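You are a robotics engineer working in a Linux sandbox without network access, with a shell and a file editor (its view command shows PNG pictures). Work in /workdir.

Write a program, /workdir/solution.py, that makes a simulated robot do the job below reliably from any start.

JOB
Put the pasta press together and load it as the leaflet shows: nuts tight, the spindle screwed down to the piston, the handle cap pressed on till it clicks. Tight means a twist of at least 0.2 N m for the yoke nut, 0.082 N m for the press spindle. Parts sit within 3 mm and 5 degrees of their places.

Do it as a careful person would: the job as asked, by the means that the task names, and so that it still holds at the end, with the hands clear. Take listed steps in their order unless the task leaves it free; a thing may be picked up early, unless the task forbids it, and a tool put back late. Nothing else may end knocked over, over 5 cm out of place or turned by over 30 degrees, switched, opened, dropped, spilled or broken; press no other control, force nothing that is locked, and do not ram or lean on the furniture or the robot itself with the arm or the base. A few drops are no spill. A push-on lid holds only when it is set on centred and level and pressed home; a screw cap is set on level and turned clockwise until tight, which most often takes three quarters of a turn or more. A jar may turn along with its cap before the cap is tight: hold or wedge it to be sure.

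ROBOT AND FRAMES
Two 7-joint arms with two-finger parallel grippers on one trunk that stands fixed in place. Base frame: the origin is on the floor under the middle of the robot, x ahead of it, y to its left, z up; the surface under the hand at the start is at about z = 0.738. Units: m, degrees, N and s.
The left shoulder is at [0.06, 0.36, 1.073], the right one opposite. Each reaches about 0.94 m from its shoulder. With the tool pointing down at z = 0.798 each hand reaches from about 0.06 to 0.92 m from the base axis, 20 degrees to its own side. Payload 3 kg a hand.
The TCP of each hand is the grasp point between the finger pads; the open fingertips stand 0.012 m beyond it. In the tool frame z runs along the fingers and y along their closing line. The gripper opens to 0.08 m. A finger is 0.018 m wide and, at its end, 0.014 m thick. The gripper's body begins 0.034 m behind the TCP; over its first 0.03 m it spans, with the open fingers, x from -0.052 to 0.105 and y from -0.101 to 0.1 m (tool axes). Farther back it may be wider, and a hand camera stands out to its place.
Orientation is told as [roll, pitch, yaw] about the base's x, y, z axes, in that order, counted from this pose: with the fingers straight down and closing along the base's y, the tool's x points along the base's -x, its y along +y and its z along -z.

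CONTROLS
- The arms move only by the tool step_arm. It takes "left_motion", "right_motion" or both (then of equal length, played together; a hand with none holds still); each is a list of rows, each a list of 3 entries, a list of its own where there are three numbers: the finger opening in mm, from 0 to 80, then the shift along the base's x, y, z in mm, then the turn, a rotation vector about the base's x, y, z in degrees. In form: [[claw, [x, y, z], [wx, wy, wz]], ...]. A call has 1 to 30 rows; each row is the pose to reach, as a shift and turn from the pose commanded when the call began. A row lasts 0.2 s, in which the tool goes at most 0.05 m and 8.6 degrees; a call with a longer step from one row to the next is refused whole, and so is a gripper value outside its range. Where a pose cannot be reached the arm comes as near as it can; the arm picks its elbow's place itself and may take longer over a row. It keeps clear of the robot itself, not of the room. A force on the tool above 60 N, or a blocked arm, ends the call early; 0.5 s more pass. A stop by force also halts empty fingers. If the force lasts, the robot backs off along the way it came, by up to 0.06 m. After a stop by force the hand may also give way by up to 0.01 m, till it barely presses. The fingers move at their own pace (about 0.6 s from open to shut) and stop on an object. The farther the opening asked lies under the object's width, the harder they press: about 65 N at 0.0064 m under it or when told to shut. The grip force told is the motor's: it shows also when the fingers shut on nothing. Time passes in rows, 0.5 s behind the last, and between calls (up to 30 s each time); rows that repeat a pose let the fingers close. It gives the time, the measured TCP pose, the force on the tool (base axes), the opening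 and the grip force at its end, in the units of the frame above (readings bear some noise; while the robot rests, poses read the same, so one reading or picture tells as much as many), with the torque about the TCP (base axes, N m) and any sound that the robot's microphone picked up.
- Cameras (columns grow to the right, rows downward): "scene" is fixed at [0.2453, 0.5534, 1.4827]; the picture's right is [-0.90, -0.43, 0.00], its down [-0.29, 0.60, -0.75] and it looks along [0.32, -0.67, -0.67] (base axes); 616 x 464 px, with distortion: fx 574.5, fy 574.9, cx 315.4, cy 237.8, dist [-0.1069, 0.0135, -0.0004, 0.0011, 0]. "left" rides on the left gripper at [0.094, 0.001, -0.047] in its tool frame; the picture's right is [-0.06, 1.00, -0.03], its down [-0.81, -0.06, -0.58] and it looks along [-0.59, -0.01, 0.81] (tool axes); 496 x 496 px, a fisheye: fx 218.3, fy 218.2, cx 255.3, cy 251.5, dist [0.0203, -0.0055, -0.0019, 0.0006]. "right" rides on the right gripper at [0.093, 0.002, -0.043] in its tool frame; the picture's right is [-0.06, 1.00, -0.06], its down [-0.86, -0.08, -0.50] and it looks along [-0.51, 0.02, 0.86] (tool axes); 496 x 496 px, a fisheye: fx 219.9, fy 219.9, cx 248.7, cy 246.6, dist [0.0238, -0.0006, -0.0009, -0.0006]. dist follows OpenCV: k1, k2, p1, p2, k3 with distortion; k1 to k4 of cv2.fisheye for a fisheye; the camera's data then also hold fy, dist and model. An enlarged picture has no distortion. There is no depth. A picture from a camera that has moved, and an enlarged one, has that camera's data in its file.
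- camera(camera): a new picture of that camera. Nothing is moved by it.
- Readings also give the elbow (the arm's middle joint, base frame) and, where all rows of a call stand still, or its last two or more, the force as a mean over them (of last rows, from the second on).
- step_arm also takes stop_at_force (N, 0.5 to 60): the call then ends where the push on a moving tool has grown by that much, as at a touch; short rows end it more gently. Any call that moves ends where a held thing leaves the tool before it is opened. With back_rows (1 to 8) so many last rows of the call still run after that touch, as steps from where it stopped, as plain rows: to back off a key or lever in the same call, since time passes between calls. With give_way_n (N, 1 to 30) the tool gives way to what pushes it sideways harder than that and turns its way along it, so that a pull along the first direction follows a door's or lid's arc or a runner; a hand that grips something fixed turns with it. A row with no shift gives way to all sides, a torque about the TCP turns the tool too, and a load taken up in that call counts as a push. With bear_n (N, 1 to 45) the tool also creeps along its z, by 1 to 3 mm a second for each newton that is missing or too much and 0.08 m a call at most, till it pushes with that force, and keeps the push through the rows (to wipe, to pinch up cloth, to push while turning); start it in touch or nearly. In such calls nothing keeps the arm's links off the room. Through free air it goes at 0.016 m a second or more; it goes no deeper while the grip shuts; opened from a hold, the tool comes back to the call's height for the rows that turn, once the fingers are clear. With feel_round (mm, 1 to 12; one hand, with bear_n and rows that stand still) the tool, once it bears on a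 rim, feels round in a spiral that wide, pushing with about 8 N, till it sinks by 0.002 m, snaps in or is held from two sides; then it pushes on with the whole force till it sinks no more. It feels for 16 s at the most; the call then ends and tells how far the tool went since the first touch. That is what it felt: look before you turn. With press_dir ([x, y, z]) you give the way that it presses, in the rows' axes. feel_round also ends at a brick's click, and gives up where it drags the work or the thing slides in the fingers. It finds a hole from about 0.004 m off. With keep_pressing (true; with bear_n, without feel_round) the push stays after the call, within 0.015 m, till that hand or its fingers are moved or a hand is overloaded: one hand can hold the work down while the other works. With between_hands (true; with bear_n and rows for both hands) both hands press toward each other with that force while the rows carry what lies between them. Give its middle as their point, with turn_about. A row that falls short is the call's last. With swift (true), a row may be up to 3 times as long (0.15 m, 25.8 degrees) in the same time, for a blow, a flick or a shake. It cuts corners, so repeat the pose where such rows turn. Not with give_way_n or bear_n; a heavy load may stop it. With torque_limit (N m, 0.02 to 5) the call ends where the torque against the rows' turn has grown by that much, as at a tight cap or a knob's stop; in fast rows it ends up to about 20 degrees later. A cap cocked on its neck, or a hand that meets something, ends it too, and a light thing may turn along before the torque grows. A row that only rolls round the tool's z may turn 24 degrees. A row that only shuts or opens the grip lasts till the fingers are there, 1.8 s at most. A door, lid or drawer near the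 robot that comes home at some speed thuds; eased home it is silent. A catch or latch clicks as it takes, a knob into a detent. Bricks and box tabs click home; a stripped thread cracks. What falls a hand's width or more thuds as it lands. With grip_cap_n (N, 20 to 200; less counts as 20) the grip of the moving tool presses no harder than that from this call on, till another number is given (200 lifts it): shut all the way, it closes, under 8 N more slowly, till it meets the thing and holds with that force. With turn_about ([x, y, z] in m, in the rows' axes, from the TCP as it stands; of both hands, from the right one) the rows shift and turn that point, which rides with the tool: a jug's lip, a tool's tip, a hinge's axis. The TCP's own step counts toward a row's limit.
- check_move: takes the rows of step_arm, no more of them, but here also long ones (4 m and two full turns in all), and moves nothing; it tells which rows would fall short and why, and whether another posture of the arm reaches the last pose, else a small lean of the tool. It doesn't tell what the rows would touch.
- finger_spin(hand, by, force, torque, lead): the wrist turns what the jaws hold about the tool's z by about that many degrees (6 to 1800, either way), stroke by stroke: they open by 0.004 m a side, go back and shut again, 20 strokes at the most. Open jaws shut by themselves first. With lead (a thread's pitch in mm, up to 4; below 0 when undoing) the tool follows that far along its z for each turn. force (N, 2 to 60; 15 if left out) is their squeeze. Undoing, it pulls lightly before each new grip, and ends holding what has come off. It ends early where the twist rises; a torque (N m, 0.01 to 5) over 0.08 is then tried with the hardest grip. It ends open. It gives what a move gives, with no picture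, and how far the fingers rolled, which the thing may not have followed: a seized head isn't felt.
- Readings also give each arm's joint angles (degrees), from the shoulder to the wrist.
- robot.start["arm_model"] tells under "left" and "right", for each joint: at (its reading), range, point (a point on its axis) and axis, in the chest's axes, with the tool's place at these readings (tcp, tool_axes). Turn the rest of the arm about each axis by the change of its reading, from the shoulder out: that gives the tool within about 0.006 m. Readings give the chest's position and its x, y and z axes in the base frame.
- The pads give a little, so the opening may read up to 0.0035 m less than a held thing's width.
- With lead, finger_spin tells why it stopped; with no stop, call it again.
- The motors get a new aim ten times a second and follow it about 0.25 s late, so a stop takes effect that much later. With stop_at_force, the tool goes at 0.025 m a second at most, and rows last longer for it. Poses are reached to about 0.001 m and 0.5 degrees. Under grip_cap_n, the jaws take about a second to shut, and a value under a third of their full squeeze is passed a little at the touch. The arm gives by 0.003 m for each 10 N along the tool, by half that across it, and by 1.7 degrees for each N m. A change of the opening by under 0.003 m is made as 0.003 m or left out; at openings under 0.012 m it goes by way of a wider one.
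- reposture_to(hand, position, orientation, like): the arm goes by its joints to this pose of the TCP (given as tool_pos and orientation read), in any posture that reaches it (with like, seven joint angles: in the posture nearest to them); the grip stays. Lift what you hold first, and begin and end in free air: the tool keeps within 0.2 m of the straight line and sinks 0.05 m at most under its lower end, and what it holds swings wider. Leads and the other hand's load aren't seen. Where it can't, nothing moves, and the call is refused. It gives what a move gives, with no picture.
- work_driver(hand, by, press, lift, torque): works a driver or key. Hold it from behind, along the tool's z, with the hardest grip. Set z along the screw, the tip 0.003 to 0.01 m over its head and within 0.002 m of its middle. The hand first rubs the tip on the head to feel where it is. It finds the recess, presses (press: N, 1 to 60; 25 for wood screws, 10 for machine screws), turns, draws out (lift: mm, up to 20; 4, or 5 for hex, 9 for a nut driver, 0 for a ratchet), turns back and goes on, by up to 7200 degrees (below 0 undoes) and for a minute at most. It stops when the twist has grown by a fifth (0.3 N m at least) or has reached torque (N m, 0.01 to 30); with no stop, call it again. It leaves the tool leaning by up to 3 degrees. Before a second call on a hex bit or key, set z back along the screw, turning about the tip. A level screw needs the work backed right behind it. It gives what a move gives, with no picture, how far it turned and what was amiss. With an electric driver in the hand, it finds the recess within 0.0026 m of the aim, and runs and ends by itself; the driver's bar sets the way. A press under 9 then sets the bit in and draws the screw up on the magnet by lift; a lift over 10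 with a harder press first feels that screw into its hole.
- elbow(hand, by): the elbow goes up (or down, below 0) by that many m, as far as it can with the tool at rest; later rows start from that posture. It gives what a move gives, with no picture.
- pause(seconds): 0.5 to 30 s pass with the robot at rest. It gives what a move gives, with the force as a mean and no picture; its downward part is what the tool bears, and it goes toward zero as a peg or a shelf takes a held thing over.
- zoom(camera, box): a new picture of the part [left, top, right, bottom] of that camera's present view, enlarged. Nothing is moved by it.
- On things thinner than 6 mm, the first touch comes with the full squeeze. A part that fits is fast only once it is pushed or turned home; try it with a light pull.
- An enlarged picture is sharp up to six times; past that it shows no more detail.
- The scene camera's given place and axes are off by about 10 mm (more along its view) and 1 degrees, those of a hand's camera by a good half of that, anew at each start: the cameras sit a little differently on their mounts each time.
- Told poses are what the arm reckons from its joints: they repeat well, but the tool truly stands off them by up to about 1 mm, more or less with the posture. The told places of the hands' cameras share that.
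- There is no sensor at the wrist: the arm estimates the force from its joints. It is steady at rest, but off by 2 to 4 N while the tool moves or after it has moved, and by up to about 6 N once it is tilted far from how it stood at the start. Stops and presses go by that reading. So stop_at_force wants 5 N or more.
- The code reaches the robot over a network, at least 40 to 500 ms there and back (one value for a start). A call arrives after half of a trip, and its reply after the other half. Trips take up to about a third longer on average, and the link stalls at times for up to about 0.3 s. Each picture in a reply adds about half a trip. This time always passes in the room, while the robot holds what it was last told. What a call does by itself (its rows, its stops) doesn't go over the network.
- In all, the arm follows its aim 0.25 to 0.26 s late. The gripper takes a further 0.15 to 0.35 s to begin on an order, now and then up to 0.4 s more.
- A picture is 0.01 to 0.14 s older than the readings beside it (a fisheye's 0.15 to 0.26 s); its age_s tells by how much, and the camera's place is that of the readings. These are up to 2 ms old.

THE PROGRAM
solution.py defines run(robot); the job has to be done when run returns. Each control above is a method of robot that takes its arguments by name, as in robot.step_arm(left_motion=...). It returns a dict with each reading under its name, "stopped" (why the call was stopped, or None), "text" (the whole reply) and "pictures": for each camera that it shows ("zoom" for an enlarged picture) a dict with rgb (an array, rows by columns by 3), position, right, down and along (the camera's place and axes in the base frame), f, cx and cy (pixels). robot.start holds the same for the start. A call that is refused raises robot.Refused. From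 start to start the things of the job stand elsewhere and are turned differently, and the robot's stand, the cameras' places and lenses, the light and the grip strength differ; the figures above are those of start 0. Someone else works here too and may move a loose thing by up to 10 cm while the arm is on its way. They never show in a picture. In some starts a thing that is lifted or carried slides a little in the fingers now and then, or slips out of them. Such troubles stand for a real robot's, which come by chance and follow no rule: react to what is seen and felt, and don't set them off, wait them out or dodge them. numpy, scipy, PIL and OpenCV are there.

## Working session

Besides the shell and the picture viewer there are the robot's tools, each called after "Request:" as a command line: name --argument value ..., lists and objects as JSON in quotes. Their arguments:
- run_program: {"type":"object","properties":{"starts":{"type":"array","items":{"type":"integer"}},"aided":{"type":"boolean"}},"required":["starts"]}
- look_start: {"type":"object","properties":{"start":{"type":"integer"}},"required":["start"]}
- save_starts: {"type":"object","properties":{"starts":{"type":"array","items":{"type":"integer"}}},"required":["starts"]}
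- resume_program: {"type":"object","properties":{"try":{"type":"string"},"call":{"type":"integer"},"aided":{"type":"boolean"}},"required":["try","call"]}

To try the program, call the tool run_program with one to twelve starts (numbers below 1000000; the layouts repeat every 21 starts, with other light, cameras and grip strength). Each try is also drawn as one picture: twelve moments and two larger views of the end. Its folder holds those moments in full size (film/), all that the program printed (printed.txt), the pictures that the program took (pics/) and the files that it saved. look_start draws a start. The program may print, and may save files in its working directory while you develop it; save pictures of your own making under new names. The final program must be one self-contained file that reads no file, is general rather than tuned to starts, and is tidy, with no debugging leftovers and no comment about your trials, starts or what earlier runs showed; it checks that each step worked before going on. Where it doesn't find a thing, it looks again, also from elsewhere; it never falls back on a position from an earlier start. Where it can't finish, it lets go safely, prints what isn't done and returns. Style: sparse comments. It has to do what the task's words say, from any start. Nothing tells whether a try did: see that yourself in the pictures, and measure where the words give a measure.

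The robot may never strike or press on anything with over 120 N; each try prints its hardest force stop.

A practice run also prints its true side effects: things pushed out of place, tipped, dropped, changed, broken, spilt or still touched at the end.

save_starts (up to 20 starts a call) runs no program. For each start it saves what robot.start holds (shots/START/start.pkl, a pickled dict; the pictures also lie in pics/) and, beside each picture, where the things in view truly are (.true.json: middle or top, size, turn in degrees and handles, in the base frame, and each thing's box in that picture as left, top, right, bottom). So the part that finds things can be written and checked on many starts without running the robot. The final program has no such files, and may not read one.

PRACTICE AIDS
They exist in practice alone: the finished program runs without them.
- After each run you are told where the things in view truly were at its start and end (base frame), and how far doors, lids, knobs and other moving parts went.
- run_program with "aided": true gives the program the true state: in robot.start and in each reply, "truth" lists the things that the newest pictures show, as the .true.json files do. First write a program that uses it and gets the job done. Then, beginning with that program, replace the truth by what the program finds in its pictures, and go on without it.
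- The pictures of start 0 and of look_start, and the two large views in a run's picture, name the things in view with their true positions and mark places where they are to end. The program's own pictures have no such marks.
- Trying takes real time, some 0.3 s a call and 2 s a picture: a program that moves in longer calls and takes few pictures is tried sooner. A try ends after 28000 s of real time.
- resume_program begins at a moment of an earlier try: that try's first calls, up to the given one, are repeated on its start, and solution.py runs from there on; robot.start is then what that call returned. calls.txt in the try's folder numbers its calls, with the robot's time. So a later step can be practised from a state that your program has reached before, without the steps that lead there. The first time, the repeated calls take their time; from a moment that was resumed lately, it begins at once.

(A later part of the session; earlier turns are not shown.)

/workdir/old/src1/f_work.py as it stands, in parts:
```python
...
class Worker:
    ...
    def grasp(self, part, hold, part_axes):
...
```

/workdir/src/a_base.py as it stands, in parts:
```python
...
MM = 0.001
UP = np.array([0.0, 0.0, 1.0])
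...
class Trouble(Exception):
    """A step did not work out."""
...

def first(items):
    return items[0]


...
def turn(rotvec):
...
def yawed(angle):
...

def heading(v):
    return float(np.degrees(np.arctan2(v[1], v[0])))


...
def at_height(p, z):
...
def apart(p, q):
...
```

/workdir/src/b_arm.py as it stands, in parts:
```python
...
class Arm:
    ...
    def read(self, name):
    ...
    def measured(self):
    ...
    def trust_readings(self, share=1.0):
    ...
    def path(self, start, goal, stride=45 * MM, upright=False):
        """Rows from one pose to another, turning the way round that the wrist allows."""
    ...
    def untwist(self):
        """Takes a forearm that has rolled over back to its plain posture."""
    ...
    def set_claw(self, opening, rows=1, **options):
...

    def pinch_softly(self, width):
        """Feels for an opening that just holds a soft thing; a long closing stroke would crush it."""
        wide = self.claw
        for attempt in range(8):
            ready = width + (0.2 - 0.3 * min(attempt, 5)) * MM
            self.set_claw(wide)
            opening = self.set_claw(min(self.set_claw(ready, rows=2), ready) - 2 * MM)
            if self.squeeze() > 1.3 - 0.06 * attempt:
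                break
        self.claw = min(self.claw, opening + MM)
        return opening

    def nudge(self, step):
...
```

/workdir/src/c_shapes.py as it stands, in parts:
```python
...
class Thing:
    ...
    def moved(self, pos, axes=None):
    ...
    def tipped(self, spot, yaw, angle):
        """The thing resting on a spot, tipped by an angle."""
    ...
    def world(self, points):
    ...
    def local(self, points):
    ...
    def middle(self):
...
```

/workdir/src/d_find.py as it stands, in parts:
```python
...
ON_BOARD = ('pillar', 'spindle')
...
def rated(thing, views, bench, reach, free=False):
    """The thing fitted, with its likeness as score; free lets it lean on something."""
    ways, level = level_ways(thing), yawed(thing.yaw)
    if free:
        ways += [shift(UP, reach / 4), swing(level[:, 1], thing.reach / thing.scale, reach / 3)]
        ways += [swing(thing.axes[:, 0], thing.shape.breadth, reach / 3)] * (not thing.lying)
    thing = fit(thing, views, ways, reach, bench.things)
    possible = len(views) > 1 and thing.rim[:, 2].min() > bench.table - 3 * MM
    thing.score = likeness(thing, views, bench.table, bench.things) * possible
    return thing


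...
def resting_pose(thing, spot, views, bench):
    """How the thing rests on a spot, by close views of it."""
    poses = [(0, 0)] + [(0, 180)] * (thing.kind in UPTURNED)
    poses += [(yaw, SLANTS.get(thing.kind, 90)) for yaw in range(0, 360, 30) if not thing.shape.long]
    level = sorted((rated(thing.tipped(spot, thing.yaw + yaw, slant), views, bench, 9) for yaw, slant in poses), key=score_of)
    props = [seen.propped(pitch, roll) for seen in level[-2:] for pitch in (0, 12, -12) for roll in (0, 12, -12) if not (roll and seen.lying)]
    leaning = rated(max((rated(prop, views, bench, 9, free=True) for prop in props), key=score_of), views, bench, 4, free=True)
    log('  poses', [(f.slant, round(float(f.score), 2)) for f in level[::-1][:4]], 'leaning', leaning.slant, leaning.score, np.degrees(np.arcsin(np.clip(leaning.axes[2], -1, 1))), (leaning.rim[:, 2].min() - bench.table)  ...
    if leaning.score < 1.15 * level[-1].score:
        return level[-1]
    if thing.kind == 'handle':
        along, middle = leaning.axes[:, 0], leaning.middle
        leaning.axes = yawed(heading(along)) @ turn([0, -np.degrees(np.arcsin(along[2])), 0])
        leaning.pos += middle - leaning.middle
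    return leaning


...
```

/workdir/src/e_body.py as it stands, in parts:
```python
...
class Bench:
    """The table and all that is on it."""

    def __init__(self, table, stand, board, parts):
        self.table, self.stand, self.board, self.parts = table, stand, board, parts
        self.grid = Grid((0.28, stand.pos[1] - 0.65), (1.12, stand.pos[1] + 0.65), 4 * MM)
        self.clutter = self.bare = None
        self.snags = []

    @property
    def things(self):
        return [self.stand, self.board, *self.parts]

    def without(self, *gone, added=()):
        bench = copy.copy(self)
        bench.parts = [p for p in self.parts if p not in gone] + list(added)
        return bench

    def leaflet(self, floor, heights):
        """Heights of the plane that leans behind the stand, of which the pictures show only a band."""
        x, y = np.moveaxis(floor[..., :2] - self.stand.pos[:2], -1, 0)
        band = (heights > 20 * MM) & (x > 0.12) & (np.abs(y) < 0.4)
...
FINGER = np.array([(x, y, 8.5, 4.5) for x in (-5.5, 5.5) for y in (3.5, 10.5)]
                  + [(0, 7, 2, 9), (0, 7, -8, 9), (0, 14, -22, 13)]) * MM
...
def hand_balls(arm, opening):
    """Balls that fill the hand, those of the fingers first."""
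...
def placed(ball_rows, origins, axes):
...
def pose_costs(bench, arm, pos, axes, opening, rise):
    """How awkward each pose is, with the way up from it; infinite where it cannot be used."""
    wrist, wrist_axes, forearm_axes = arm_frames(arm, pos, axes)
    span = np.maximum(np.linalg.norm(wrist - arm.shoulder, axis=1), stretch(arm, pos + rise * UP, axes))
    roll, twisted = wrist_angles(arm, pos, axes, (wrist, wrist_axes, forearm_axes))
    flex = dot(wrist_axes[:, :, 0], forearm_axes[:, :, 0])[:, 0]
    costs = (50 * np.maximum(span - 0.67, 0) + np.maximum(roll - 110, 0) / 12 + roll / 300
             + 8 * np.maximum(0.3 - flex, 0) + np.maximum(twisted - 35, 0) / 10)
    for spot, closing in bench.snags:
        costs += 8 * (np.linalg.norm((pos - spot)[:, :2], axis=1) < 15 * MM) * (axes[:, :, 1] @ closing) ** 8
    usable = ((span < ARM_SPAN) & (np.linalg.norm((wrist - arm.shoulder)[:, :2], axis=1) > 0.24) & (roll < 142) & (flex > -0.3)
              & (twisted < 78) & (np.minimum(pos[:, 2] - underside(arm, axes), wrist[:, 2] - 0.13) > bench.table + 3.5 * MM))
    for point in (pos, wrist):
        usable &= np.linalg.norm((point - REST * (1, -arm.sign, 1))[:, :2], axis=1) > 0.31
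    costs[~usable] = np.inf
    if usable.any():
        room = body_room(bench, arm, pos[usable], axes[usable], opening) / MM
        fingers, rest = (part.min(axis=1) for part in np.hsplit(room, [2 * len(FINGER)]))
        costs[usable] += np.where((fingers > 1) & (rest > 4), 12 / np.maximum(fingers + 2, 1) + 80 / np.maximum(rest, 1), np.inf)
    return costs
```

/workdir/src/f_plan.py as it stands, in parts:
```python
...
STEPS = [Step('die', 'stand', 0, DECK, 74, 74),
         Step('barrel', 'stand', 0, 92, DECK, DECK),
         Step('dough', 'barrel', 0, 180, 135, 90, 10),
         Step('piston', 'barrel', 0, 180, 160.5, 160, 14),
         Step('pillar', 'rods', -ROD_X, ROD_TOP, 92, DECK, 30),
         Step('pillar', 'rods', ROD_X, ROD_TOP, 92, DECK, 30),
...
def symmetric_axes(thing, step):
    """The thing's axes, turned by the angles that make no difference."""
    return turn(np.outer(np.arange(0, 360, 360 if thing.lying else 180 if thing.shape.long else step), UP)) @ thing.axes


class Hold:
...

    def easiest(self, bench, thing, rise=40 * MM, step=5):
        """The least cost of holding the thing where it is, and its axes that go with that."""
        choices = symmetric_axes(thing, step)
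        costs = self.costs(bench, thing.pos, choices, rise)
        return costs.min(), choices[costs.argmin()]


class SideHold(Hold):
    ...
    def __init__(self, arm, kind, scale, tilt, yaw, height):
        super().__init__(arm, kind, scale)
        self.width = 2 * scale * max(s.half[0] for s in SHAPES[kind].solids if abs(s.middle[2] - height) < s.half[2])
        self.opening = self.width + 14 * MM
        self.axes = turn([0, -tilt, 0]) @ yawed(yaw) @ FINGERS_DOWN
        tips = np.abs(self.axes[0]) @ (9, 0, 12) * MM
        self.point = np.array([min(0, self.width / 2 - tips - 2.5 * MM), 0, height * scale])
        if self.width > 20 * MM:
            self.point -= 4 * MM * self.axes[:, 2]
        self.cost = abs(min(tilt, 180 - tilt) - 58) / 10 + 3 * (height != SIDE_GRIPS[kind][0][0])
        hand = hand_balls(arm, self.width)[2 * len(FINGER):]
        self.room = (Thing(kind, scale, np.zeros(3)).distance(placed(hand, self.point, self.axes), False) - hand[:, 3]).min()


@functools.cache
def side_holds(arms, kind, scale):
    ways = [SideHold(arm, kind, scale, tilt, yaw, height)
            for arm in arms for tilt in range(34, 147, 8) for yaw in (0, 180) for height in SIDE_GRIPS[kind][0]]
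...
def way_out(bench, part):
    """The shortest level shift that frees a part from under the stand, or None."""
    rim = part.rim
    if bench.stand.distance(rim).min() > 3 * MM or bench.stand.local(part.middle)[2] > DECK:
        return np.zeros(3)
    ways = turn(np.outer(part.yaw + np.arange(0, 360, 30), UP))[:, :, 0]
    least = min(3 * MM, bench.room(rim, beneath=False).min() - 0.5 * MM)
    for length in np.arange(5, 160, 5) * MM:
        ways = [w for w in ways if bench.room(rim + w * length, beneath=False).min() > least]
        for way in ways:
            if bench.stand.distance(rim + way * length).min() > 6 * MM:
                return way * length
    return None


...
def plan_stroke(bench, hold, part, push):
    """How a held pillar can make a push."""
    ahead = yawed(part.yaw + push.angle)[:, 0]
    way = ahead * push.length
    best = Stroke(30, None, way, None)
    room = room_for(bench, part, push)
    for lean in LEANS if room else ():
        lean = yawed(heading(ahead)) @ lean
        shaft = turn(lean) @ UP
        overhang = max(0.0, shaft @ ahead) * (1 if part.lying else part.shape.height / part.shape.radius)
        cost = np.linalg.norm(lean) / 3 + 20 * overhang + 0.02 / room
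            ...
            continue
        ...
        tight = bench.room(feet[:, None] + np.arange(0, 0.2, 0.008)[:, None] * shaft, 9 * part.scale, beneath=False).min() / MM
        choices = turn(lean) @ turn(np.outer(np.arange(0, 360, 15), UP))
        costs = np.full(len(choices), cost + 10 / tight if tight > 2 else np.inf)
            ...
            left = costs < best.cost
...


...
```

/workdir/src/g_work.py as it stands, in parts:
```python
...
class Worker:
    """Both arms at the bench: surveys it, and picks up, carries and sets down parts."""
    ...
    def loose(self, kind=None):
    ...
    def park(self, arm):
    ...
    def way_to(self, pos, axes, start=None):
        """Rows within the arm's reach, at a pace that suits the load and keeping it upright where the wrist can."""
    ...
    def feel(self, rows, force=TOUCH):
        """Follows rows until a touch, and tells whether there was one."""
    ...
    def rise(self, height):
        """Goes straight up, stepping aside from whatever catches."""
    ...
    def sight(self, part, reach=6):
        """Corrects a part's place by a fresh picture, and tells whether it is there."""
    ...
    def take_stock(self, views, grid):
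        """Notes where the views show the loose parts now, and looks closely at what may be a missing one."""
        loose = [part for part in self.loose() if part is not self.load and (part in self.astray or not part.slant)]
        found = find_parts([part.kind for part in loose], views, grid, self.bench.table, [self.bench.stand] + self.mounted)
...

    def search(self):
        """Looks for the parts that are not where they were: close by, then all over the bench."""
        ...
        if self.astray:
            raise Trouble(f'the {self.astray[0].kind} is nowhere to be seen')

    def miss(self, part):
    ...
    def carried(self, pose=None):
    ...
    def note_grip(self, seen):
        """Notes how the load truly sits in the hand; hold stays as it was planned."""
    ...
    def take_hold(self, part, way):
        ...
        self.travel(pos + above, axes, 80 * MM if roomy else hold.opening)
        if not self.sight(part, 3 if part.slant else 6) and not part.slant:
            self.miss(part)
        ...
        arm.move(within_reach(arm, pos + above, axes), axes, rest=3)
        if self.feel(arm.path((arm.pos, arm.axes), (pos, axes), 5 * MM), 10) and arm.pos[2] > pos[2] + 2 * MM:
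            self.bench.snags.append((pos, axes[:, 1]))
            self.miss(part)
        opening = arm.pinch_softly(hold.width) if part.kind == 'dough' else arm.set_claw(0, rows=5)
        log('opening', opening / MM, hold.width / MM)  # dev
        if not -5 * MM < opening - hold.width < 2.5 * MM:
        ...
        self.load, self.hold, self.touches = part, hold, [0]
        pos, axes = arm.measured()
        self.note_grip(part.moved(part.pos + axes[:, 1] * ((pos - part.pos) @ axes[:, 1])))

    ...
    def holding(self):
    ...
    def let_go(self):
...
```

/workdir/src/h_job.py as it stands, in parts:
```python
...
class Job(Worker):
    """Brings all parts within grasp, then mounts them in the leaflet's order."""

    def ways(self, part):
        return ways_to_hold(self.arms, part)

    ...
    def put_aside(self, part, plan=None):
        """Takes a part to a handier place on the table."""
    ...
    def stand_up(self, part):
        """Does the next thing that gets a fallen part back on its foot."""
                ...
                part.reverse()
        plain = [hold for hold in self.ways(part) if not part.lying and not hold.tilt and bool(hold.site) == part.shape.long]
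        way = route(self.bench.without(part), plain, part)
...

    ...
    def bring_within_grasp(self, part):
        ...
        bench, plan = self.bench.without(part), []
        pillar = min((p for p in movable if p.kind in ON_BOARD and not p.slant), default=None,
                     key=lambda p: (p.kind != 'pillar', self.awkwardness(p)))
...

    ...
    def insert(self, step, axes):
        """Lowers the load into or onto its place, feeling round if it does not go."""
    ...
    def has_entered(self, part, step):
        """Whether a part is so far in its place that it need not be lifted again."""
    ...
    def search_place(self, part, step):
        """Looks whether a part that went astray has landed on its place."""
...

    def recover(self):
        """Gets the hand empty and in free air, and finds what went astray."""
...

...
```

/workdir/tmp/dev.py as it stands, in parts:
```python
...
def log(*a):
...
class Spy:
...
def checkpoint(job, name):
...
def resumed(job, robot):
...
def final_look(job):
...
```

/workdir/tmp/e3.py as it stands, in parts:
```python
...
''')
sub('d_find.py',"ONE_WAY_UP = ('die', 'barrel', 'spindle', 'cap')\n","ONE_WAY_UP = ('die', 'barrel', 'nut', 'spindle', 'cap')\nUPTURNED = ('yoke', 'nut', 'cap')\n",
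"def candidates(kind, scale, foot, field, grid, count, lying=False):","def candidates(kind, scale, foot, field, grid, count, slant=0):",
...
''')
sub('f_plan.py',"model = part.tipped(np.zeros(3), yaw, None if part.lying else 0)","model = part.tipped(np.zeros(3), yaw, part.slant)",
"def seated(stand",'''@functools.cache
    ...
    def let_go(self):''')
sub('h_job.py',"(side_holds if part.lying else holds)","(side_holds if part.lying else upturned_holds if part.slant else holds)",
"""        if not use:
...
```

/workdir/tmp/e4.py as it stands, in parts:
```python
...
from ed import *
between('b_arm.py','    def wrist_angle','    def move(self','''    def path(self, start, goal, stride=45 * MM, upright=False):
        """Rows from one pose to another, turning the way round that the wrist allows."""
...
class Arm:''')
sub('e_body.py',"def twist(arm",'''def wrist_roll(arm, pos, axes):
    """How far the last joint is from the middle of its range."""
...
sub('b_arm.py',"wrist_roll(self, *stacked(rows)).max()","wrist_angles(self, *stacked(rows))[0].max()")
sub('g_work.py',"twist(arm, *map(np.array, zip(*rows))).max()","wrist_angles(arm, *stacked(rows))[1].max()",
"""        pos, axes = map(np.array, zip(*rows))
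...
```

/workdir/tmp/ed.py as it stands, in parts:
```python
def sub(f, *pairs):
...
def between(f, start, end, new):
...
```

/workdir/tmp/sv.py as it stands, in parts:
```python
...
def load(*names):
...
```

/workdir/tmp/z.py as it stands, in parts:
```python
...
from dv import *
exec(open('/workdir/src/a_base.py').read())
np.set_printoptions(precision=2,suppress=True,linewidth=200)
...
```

View /workdir/tmp/a.png

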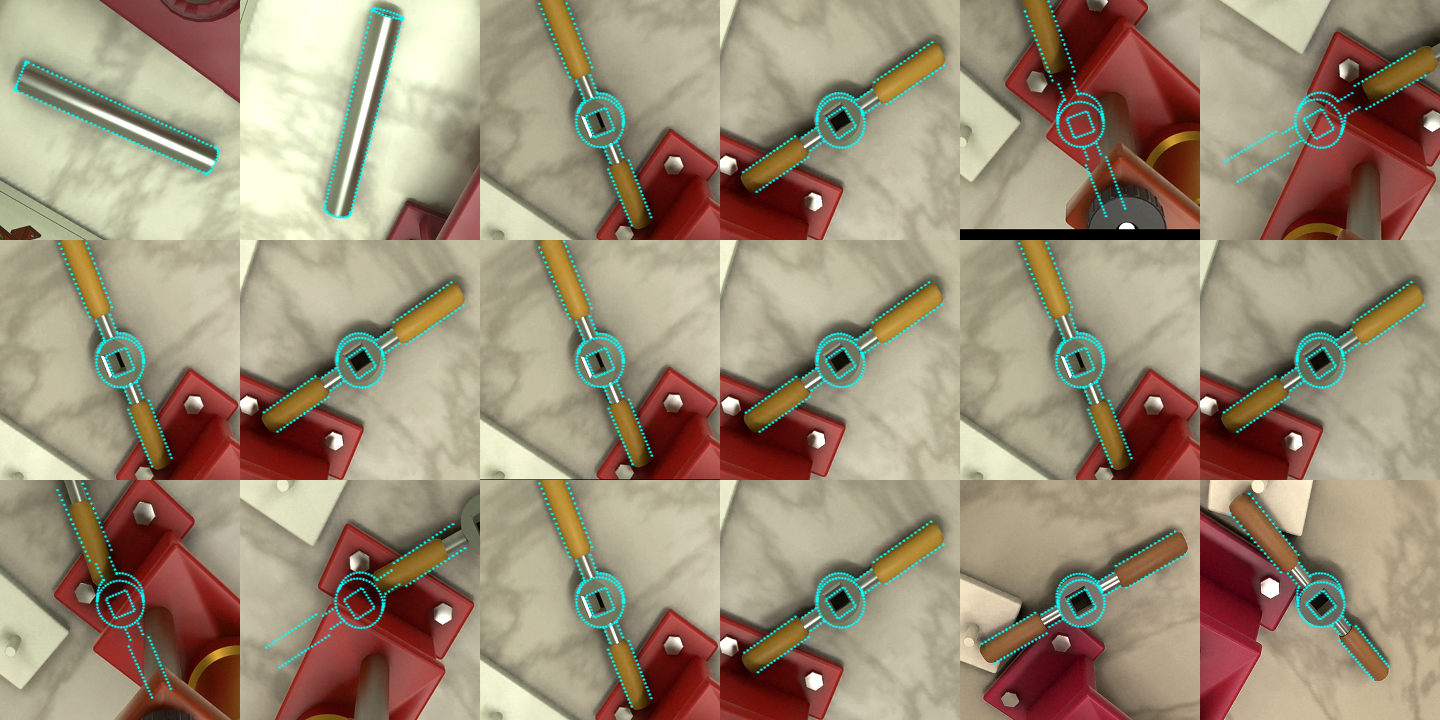

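```bash
cd /workdir && python - <<'E'
import sys; sys.path.insert(0,'tmp')
from ed import *
sub('d_find.py','''    if leaning.score < 1.15 * level[-1].score:
''','''    if leaning.score < 1.15 * level[-1].score or leaning.middle[2] < thing.tipped(spot, 0, leaning.slant).middle[2] + 2 * MM:
''','bench.table - 3 * MM','bench.table - 4.5 * MM')
sub('f_plan.py','''    return turn(np.outer(np.arange(0, 360, 360 if thing.lying else 180 if thing.shape.long else step), UP)) @ thing.axes
''','''    return thing.axes @ all_yaws(360 if thing.lying else 180 if thing.shape.long else step)
''',
'''        choices = symmetric_axes(thing, step)
        costs = self.costs(bench, thing.pos, choices, rise)
''','''        choices = self.choices(thing, step)
        costs = self.costs(bench, thing.pos, choices, rise)
''',
'''    def easiest(self, bench''','''    def choices(self, thing, step):
        return symmetric_axes(thing, step)

    def easiest(self, bench''',
'''- hand[:, 3]).min()

''','''- hand[:, 3]).min()

    def choices(self, thing, step):
        return all_yaws(360 if thing.lying else step) @ thing.axes

''',
"ways = turn(np.outer(part.yaw + np.arange(0, 360, 30), UP))[:, :, 0]","ways = all_yaws(30) @ yawed(part.yaw)[:, 0]",
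"turn(lean) @ turn(np.outer(np.arange(0, 360, 15), UP))","turn(lean) @ all_yaws(15)")
sub('a_base.py','''def heading(v):''','''def all_yaws(step):
    return turn(np.outer(np.arange(0, 360, step), UP))


def heading(v):''')
sub('e_body.py','''    for point in (pos, wrist):
''','''    tips = hand_balls(arm, opening)[:2 * len(FINGER)]
    usable &= (placed(tips, pos, axes)[..., 2] - tips[:, 3]).min(axis=1) > bench.table
    for point in (pos, wrist):
''')
sub('g_work.py',"(part in self.astray or not part.slant)]","(part in self.astray or part.upright)]",
"if not self.sight(part, 3 if part.slant else 6) and not part.slant:","if not self.sight(part, 6 if part.upright else 3) and part.upright:",
"raise Trouble(f'the {self.astray[0].kind} is nowhere to be seen')","raise Lost(f'the {self.astray[0].kind} is nowhere to be seen')")
sub('a_base.py','''def first(items):''','''class Lost(Trouble):
    """A part was not found."""


def first(items):''')
sub('h_job.py',"if not part.lying and not hold.tilt and bool(hold.site) == part.shape.long]","if part.slant == 180 and not hold.tilt and bool(hold.site) == part.shape.long]",
"p.kind in ON_BOARD and not p.slant)","p.kind in ON_BOARD and p.upright)")
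between('h_job.py','    def recover(self):',None,'''    def unload(self):
        """Gets the hand empty and in free air."""
        self.arm.trust_readings()
        self.arm.untwist()
        if self.load and not self.holding():
            lost = self.carried()
            self.load.pos, self.load.axes = lost.pos, yawed(lost.yaw)
            self.astray.append(self.load)
            self.load = None
        if self.load and self.has_entered(self.carried(), self.step):
            self.let_go()
        if self.load:
            self.put_aside(self.load)
        self.rise(60 * MM)

    def recover(self):
        """Frees the hand, finds what went astray and stands up what has fallen."""
        self.unload()
        if not self.bench:
            return
        for part in list(self.astray):
            if part.kind == self.step.kind and apart(part.pos, self.bench.stand.world([self.step.x, 0, 0])) < 25 * MM:
                self.search_place(part, self.step)
        self.search()
        for _ in range(12):
            if fallen := [part for part in self.loose() if not part.upright]:
                self.stand_up(min(fallen, key=self.awkwardness))
        if fallen:
            raise Trouble(f'the {fallen[0].kind} cannot be stood up')

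    def persist(self, action, *arguments):
        """Does a thing, recovering from troubles unless the same one keeps coming."""
        troubles = Counter()
        while True:
            try:
                if troubles:
                    self.recover()
                return action(*arguments)
            except Exception as trouble:
                log('TROUBLE', _tb.format_exc().strip().split('\\n')[-1] if isinstance(trouble, Trouble) else 'BUG: ' + repr(_tb.format_exc()))  # dev
                self.bench and checkpoint(self, f'trouble{self.arm.robot.n}')  # dev
                troubles[str(trouble)] += 1
                if troubles[str(trouble)] > (1 if isinstance(trouble, Lost) else 7):
                    raise

    def carry_out(self):
        if not self.bench:  # dev
          self.persist(self.survey)
          checkpoint(self, 'survey')  # dev
        self.persist(self.prepare)
        while len(self.mounted) < len(STEPS):
            checkpoint(self, f'{len(self.mounted)}')  # dev
            self.persist(self.mount, self.step)

    def withdraw(self):
        """Lets go of any load where it is supported, and takes both hands clear."""
        if self.load:
            with contextlib.suppress(Exception):
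                self.unload()
        if self.load:
            self.feel(self.way_to(at_height(self.arm.pos, self.bench.table), self.arm.axes))
            self.let_go()
        for arm in sorted(self.arms, key=lambda arm: arm is not self.arm):
            self.park(arm)


def run(robot):
    robot = Spy(robot)  # dev
    job = Job(robot)
    job = resumed(job, robot)  # dev
    try:
        job.carry_out()
        print('The pasta press is put together and loaded.')
    except Exception as trouble:
        print(f'Not done: {", ".join(step.kind for step in STEPS[len(job.mounted):])}; {trouble}.')
    try:
        final_look(job)  # dev
        job.withdraw()
    except Exception as trouble:
        print(f'The hands are not clear; {trouble}.')
''')
sub('h_job.py','''    def ways(self, part):''','''    @property
    def step(self):
        return STEPS[len(self.mounted)]

    def ways(self, part):''')
E
tmp/build; cat tmp/x6.py
```

```text
def topple(job, kind):
    parts = [p for p in job.loose(kind.strip('_!')) if job.awkwardness(p) < AWKWARD]
    if not parts: return None
    part = min(parts, key=job.awkwardness); bench = job.bench.without(part)
    if kind[-1] == '!':
        job.put_aside(part); arm = job.arm; arm.set_claw(0); ax = attitude(0)
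        job.travel(part.pos + [-0.045, 0, 0.13], ax); arm.move(part.pos + [-0.045, 0, 0.07], stride=10 * MM); arm.move(part.pos + [0.008, 0, 0.07], stride=10 * MM); job.rise(0.05)
        job.astray.append(part); return part
    if kind[-1] == '_':
        try:
            way = route(bench, [h for h in job.ways(part) if not h.tilt and bool(h.site) == part.shape.long], part)
            if way.cost > AWKWARD: return None
            job.pick_up(part, way); held = job.carried(); held.reverse(); job.note_grip(held)
            job.inspect_load = lambda: None
            try: job.hand_over(); job.put_aside(part)
            finally: del job.inspect_load
        except Trouble: log('TROUBLE', _tb.format_exc().strip().split('\n')[-1])
        if part not in job.astray and not job.load: job.astray.append(part)
        return part
    way = route(bench, job.ways(part), part); job.pick_up(part, way)
    spot = next(free_spots(bench, part)).pos; arm = job.arm
    angle = {'pillar': 25, 'spindle': 25, 'barrel': 55, 'dough': 30, 'piston': 68}.get(kind, 80)
    best = None
    for lift in (0.004, 0.015, 0.025, 0.035, 0.05, 0.07):
        for yaw in range(0, 360, 10):
            t = part.tipped(spot + lift * UP, yaw, angle)
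            c = job.grip.costs(bench, t.pos, t.axes[None], 0.04)[0] + lift * 300
            if best is None or c < best[0]: best = c, t
    log('TOPPLE', kind, best[0])
    if best[0] == np.inf: job.put_aside(part); return None
    t = best[1]; job.travel(*job.grip.pose(t.pos, t.axes))
    job.load = None; arm.set_claw(job.hold.opening, rows=3); job.rise(0.08)
    part.pos = at_height(t.middle, job.bench.table); job.astray.append(part)
    return part
def run(robot):
    robot = Spy(robot); job = resumed(Job(robot), robot)
    if not job.bench: job.survey()
    for kind in KINDS:
        try:
            if not job.astray and not topple(job, kind): continue
            checkpoint(job, kind)
            job.recover()
            log('STOOD', kind)
        except (Trouble, robot.Refused):
            log('TROUBLE', _tb.format_exc().strip().split('\n')[-1]); checkpoint(job, f'trouble{robot.n}')
            try:
                if job.load: job.recover()
            except (Trouble, robot.Refused): log('TROUBLE', _tb.format_exc().strip().split('\n')[-1])
            if job.load: return
            for p in job.bench.parts:
                if p.slant: p.pos, p.axes = at_height(p.middle, job.bench.table), np.eye(3)
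            job.astray = []; job.rise(0.05)
KINDS = ['piston', 'dough!', 'nut_', 'cap_', 'yoke_', 'nut']
```

```bash
cd /workdir && tmp/build 042_start38 trouble777
```

```text
CHECKPOINT trouble777 call 777
```

Request:
resume_program --try "042_start38" --call 777

```text
start 38: the program ran to its end; ended at 2168 s after 210 calls; force stops 0; side effects: none; picture: runs/043_start38/film.png
truly, at the start (base frame, m): bronze die middle [0.485, -0.314, 0.753], turned -31.0 degrees; press barrel middle [0.837, -0.069, 0.795], turned 9.0 degrees; roll of stiff dough middle [0.524, 0.094, 0.78], turned 26.0 degrees; press piston middle [0.545, 0.241, 0.764], turned 76.0 degrees; press pillar middle [0.712, -0.184, 0.822], turned -1.0 degrees; press pillar middle [0.697, -0.227, 0.822], turned -90.0 degrees; press yoke middle [0.774, 0.175, 0.758], turned -151.0 degrees; press handle middle [0.521, -0.184, 0.753], turned -71.0 degrees; yoke nut middle [0.598, 0.119, 0.753], turned -167.0 degrees; yoke nut middle [0.861, -0.287, 0.753], turned 101.0 degrees; press spindle middle [0.708, -0.294, 0.818], turned -83.0 degrees; handle cap middle [0.522, 0.027, 0.755], turned 142.0 degrees; hard cheese cube middle [0.732, 0.29, 0.765], turned -95.0 degrees; hard cheese cube middle [0.739, 0.343, 0.765], turned -103.0 degrees; sauce pot lid middle [0.633, 0.345, 0.759], turned -108.0 degrees; cheese board middle [0.739, 0.343, 0.75], turned -97.0 degrees
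truly, at the end (base frame, m): bronze die middle [0.717, -0.018, 0.826], turned 136.0 degrees; press barrel middle [0.717, -0.019, 0.875], turned 28.0 degrees; roll of stiff dough middle [0.717, -0.02, 0.869], turned -24.0 degrees; press piston middle [0.718, -0.019, 0.922], turned 92.0 degrees; press pillar middle [0.711, -0.077, 0.889], turned -4.0 degrees; press pillar middle [0.723, 0.041, 0.889], turned -110.0 degrees; press yoke middle [0.718, -0.019, 0.967], turned 84.0 degrees; press handle middle [0.717, -0.018, 1.045], turned -88.0 degrees; yoke nut middle [0.711, -0.077, 0.98], turned -149.0 degrees; yoke nut middle [0.723, 0.041, 0.98], turned -80.0 degrees; press spindle middle [0.718, -0.019, 1.002], turned 2.0 degrees; handle cap middle [0.718, -0.019, 1.064], turned 131.0 degrees
The pasta press is put together and loaded.
```

```bash
cd /workdir && C=2000 tmp/ev 043_start38; tmp/build 042_start22 trouble554
```

```text
STUCK []
PICK handle 8.5 right 0 0 [566.74 -147.53 745.23]|sight handle [-3.89 4.79] 1.51 0.06 0.05|TROUBLE the handle is not where it was| poses [(0, 0.65)] leaning 0 1.48 [-5.07 -13.54 75.5 ] 2.21|FOUND handle 0 [642.2 -116.96 759.01] 154.23 0.7 1.48| poses [(0, 0.64)] leaning 0 1.4 [-4.98 -13.78 75.31] 2.3|FOUND handle 0 [642.21 -116.97 759.14] 154.29 0.7 1.4|RIGHTING handle 17.79 0 inf
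PICK handle 17.79 left 0 -45 [642.83 -117.26 751.29]|sight handle [0.01 -0.58] -0.19 0.26 0.67|opening 14.6 15.76|SET DOWN handle [500. -169.36 745.23]|foot [0.05 0.29 2.1 ]|sight handle [2.23 -0.59] -1.83 0.5 1.16
PICK handle 8.02 right 0 0 [502.28 -169.66 745.23]|sight handle [0.62 -0.38] -0.06 0.5 1.29|opening 23.9 23.64|in hand handle [-0.23 -0.43 0.18] 0.07 0.5 0|guide [0. 0. 0.] 0.0 0.0|foot [0.46 -0.42 296.61] 296.5 True|gauge handle [0.02 -0.04 296.64] 296.5 0.62
PICK cap 6.12 right 0 0 [521.56 26.8 745.23]|sight cap [0.47 0.3 ] 0.0 0.55 1.09|opening 20.3 21.67|in hand cap [0.08 -0.24 0.22] 0.02 0.44 0|guide [-0.01 -0. -0. ] 0.0 0.6|foot [0.31 -0.26 314.23] 314 True|gauge cap [0. -0.22 313.1 ] 312.5 0.48
CHECKPOINT trouble554 call 554
```

Request:
resume_program --try "042_start22" --call 554

```text
start 22: the program ran to its end; ended at 1999 s after 456 calls; force stops 0; side effects: none; picture: runs/044_start22/film.png
truly, at the start (base frame, m): bronze die middle [0.5, -0.269, 0.746], turned -131.0 degrees; press barrel middle [0.912, 0.114, 0.786], turned -143.0 degrees; roll of stiff dough middle [0.674, 0.139, 0.772], turned -152.0 degrees; press piston middle [0.754, 0.023, 0.756], turned 110.0 degrees; press pillar middle [0.737, -0.249, 0.813], turned 84.0 degrees; press pillar middle [0.75, -0.286, 0.813], turned -13.0 degrees; press yoke middle [0.505, -0.129, 0.751], turned -50.0 degrees; press handle middle [0.599, -0.357, 0.746], turned 67.0 degrees; yoke nut middle [0.557, 0.108, 0.746], turned -110.0 degrees; yoke nut middle [0.605, -0.463, 0.746], turned -139.0 degrees; press spindle middle [0.711, -0.332, 0.809], turned -160.0 degrees; handle cap middle [0.521, -0.324, 0.748], turned -177.0 degrees
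truly, at the end (base frame, m): bronze die middle [0.68, -0.119, 0.817], turned 140.0 degrees; press barrel middle [0.68, -0.119, 0.864], turned -152.0 degrees; roll of stiff dough middle [0.68, -0.121, 0.859], turned -139.0 degrees; press piston middle [0.68, -0.119, 0.911], turned 111.0 degrees; press pillar middle [0.671, -0.176, 0.879], turned 39.0 degrees; press pillar middle [0.689, -0.062, 0.879], turned -21.0 degrees; press yoke middle [0.68, -0.119, 0.955], turned -99.0 degrees; press handle middle [0.63, -0.265, 0.751], turned 47.0 degrees; yoke nut middle [0.671, -0.176, 0.968], turned 124.0 degrees; yoke nut middle [0.689, -0.062, 0.968], turned -148.0 degrees; press spindle middle [0.68, -0.119, 0.989], turned 62.0 degrees; handle cap middle [0.521, -0.324, 0.748], turned -177.0 degrees
Not done: handle, cap; the handle is not where it was.
```

```bash
cd /workdir && C=2000 tmp/ev 044_start22
```

```text
STUCK []
PICK handle 7.94 right 0 0 [599.2 -358.25 738.46]|sight handle [-3.48 7.75] -0.94 0.06 0.06|TROUBLE the handle is not where it was| poses [(0, 0.52)] leaning 0 1.1 [4.25 28.31 61.31] -1.61|FOUND handle 0 [630.35 -263.95 750.89] 47.18 0.34 1.1| poses [(0, 0.53)] leaning 0 1.02 [4.3 28.29 61.32] -1.78|FOUND handle 0 [630.31 -263.9 750.72] 47.21 0.34 1.02|RIGHTING handle 12.56 0 inf
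PICK handle 12.56 right 0 0 [630.71 -263.48 743.05]|sight handle [1.24 1.09] -0.07 0.31 0.6|opening 27.2 23.07|TROUBLE the handle is not where it was|stock handle [-0.6 -2.42 -4.59] 0.54| poses [(0, 0.53)] leaning 0 1.06 [4.38 27.72 61.88] -1.53|FOUND handle 0 [630.28 -264.1 750.87] 47.18 0.86 1.06|RIGHTING handle 12.55 0 inf
PICK handle 12.55 right 0 0 [630.68 -263.67 743.2 ]|sight handle [1.18 0.94] -0.1 0.31 0.6|opening 27.2 23.07|TROUBLE the handle is not where it was|stock handle [-0.26 -2.66 -4.74] 0.54| poses [(0, 0.55)] leaning 0 1.03 [4.21 27.6 62.03] -1.86|FOUND handle 0 [630.63 -264.43 750.52] 47.14 0.86 1.03|RIGHTING handle 12.62 0 inf
PICK handle 12.62 right 0 0 [631.01 -264.02 742.85]|sight handle [1.39 1.47] -0.1 0.3 0.58|opening 27.2 23.07|TROUBLE the handle is not where it was|stock handle [-0.84 -2.63 -4.39] 0.56| poses [(0, 0.53)] leaning 0 1.08 [4.43 27.65 61.93] -1.53|FOUND handle 0 [630.54 -264.36 750.86] 47.1 0.86 1.08|RIGHTING handle 12.58 0 inf
PICK handle 12.58 right 0 0 [630.94 -263.92 743.19]|sight handle [1.16 1.08] -0.08 0.31 0.61|opening 27.2 23.07|TROUBLE the handle is not where it was|stock handle [-0.43 -2.33 -4.73] 0.54| poses [(0, 0.55)] leaning 0 0.96 [4.35 27.46 62.14] -1.57|FOUND handle 0 [630.59 -264.51 750.78] 47.07 0.86 0.96|RIGHTING handle 12.59 0 inf
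PICK handle 12.59 right 0 0 [630.99 -264.09 743.12]|sight handle [1.38 1.13] -0.09 0.31 0.59|opening 27.2 23.07|TROUBLE the handle is not where it was|stock handle [-0.76 -2.32 -4.65] 0.54| poses [(0, 0.54)] leaning 0 1.02 [4.31 27.63 61.98] -1.57|FOUND handle 0 [630.61 -264.43 750.81] 47.02 
```

```bash
cd /workdir && python - <<'E'
import sys; sys.path.insert(0,'tmp')
from ed import *
between('g_work.py',"        if self.feel(arm.path((arm.pos, arm.axes), (pos, axes), 5 * MM), 10) and","        pos, axes = arm.measured()\n        self.note_grip(part.moved(part.pos + axes",
'''        touched = self.feel(arm.path((arm.pos, arm.axes), (pos, axes), 5 * MM), 10)
        doubt = 0 if part.upright else 3 * MM
        if not touched or arm.pos[2] < pos[2] + 2 * MM + doubt:
            arm.pinch_softly(hold.width) if part.kind == 'dough' else arm.set_claw(0, rows=5)
        log('opening', arm.read('opening') / MM, hold.width / MM)  # dev
        if not -5 * MM < arm.read('opening') - hold.width < 2.5 * MM + doubt:
            arm.set_claw(hold.opening, rows=3)
            self.bench.snags.append((pos, axes[:, 1]))
            self.miss(part)
        self.load, self.hold, self.touches = part, hold, [doubt]
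''')
sub('g_work.py',"            arm.pinch_softly(hold.width) if part.kind == 'dough' else arm.set_claw(0, rows=5)\n","            arm.grasp(hold.width, soft=part.kind == 'dough')\n")
sub('b_arm.py','''    def pinch_softly(self, width):
        """Feels for an opening that just holds a soft thing; a long closing stroke would crush it."""
        wide = self.claw
''','''    def grasp(self, width, soft):
        """Shuts the jaws; on a soft thing, which a long stroke would crush, only so far that they just hold it."""
        if not soft:
            self.set_claw(0, rows=5)
            return
        wide = self.claw
''','''        self.claw = min(self.claw, opening + MM)
        return opening
''','''        self.claw = min(self.claw, opening + MM)
''')
E
cat > tmp/x7.py <<'E'
# recovery test: the program itself opens the fingers at a random point of some carries
_rng = np.random.default_rng()
_pick, _glide = Worker.pick_up, Worker.glide
_dropped = Counter()
P_DROP = {'die': .3, 'barrel': .3, 'dough': 0.15, 'piston': .5, 'pillar': .2, 'yoke': .7, 'nut': .3, 'spindle': .6, 'handle': .6, 'cap': .6}
def _pick_up(self, part, way):
    self.drop_in = None
    _pick(self, part, way)
    if part.upright and _dropped[part] < 2 and _rng.random() < P_DROP[part.kind]:
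        self.drop_in = _rng.integers(3, 40)
def _my_glide(self, rows):
    if self.load and getattr(self, 'drop_in', None) is not None:
        if self.drop_in <= len(rows):
            _glide(self, rows[:self.drop_in]); self.drop_in = None; _dropped[self.load] += 1
            log('DROP', self.load.kind, self.bench.stand.local(self.carried().pos))
            self.arm.set_claw(self.hold.width + 5 * MM, rows=3); self.arm.set_claw(0, rows=3)
            raise Trouble('a part slipped out of the fingers')
        self.drop_in -= len(rows)
    _glide(self, rows)
Worker.pick_up, Worker.glide = _pick_up, _my_glide
E
python - <<'E'
import sys; sys.path.insert(0,'/workdir/tmp')
from ed import *
sub('/workdir/tmp/sm',"        elif l.startswith('stock'):","""        elif l.startswith('DROP'): out.append(f'DROP({w[1]}{call} z{float(l.split("]")[0].split()[-1]):.0f})')
        elif l.startswith('FOUND'): out.append(f'F({w[1][:3]} {w[2]} {w[-1]})')
        elif l.startswith('TROUBLE') and 'slipped' in l: feet=0
        elif l.startswith('xstock'):""")
E
tmp/build "" "" tmp/x7.py
```

```text
(no output)
```

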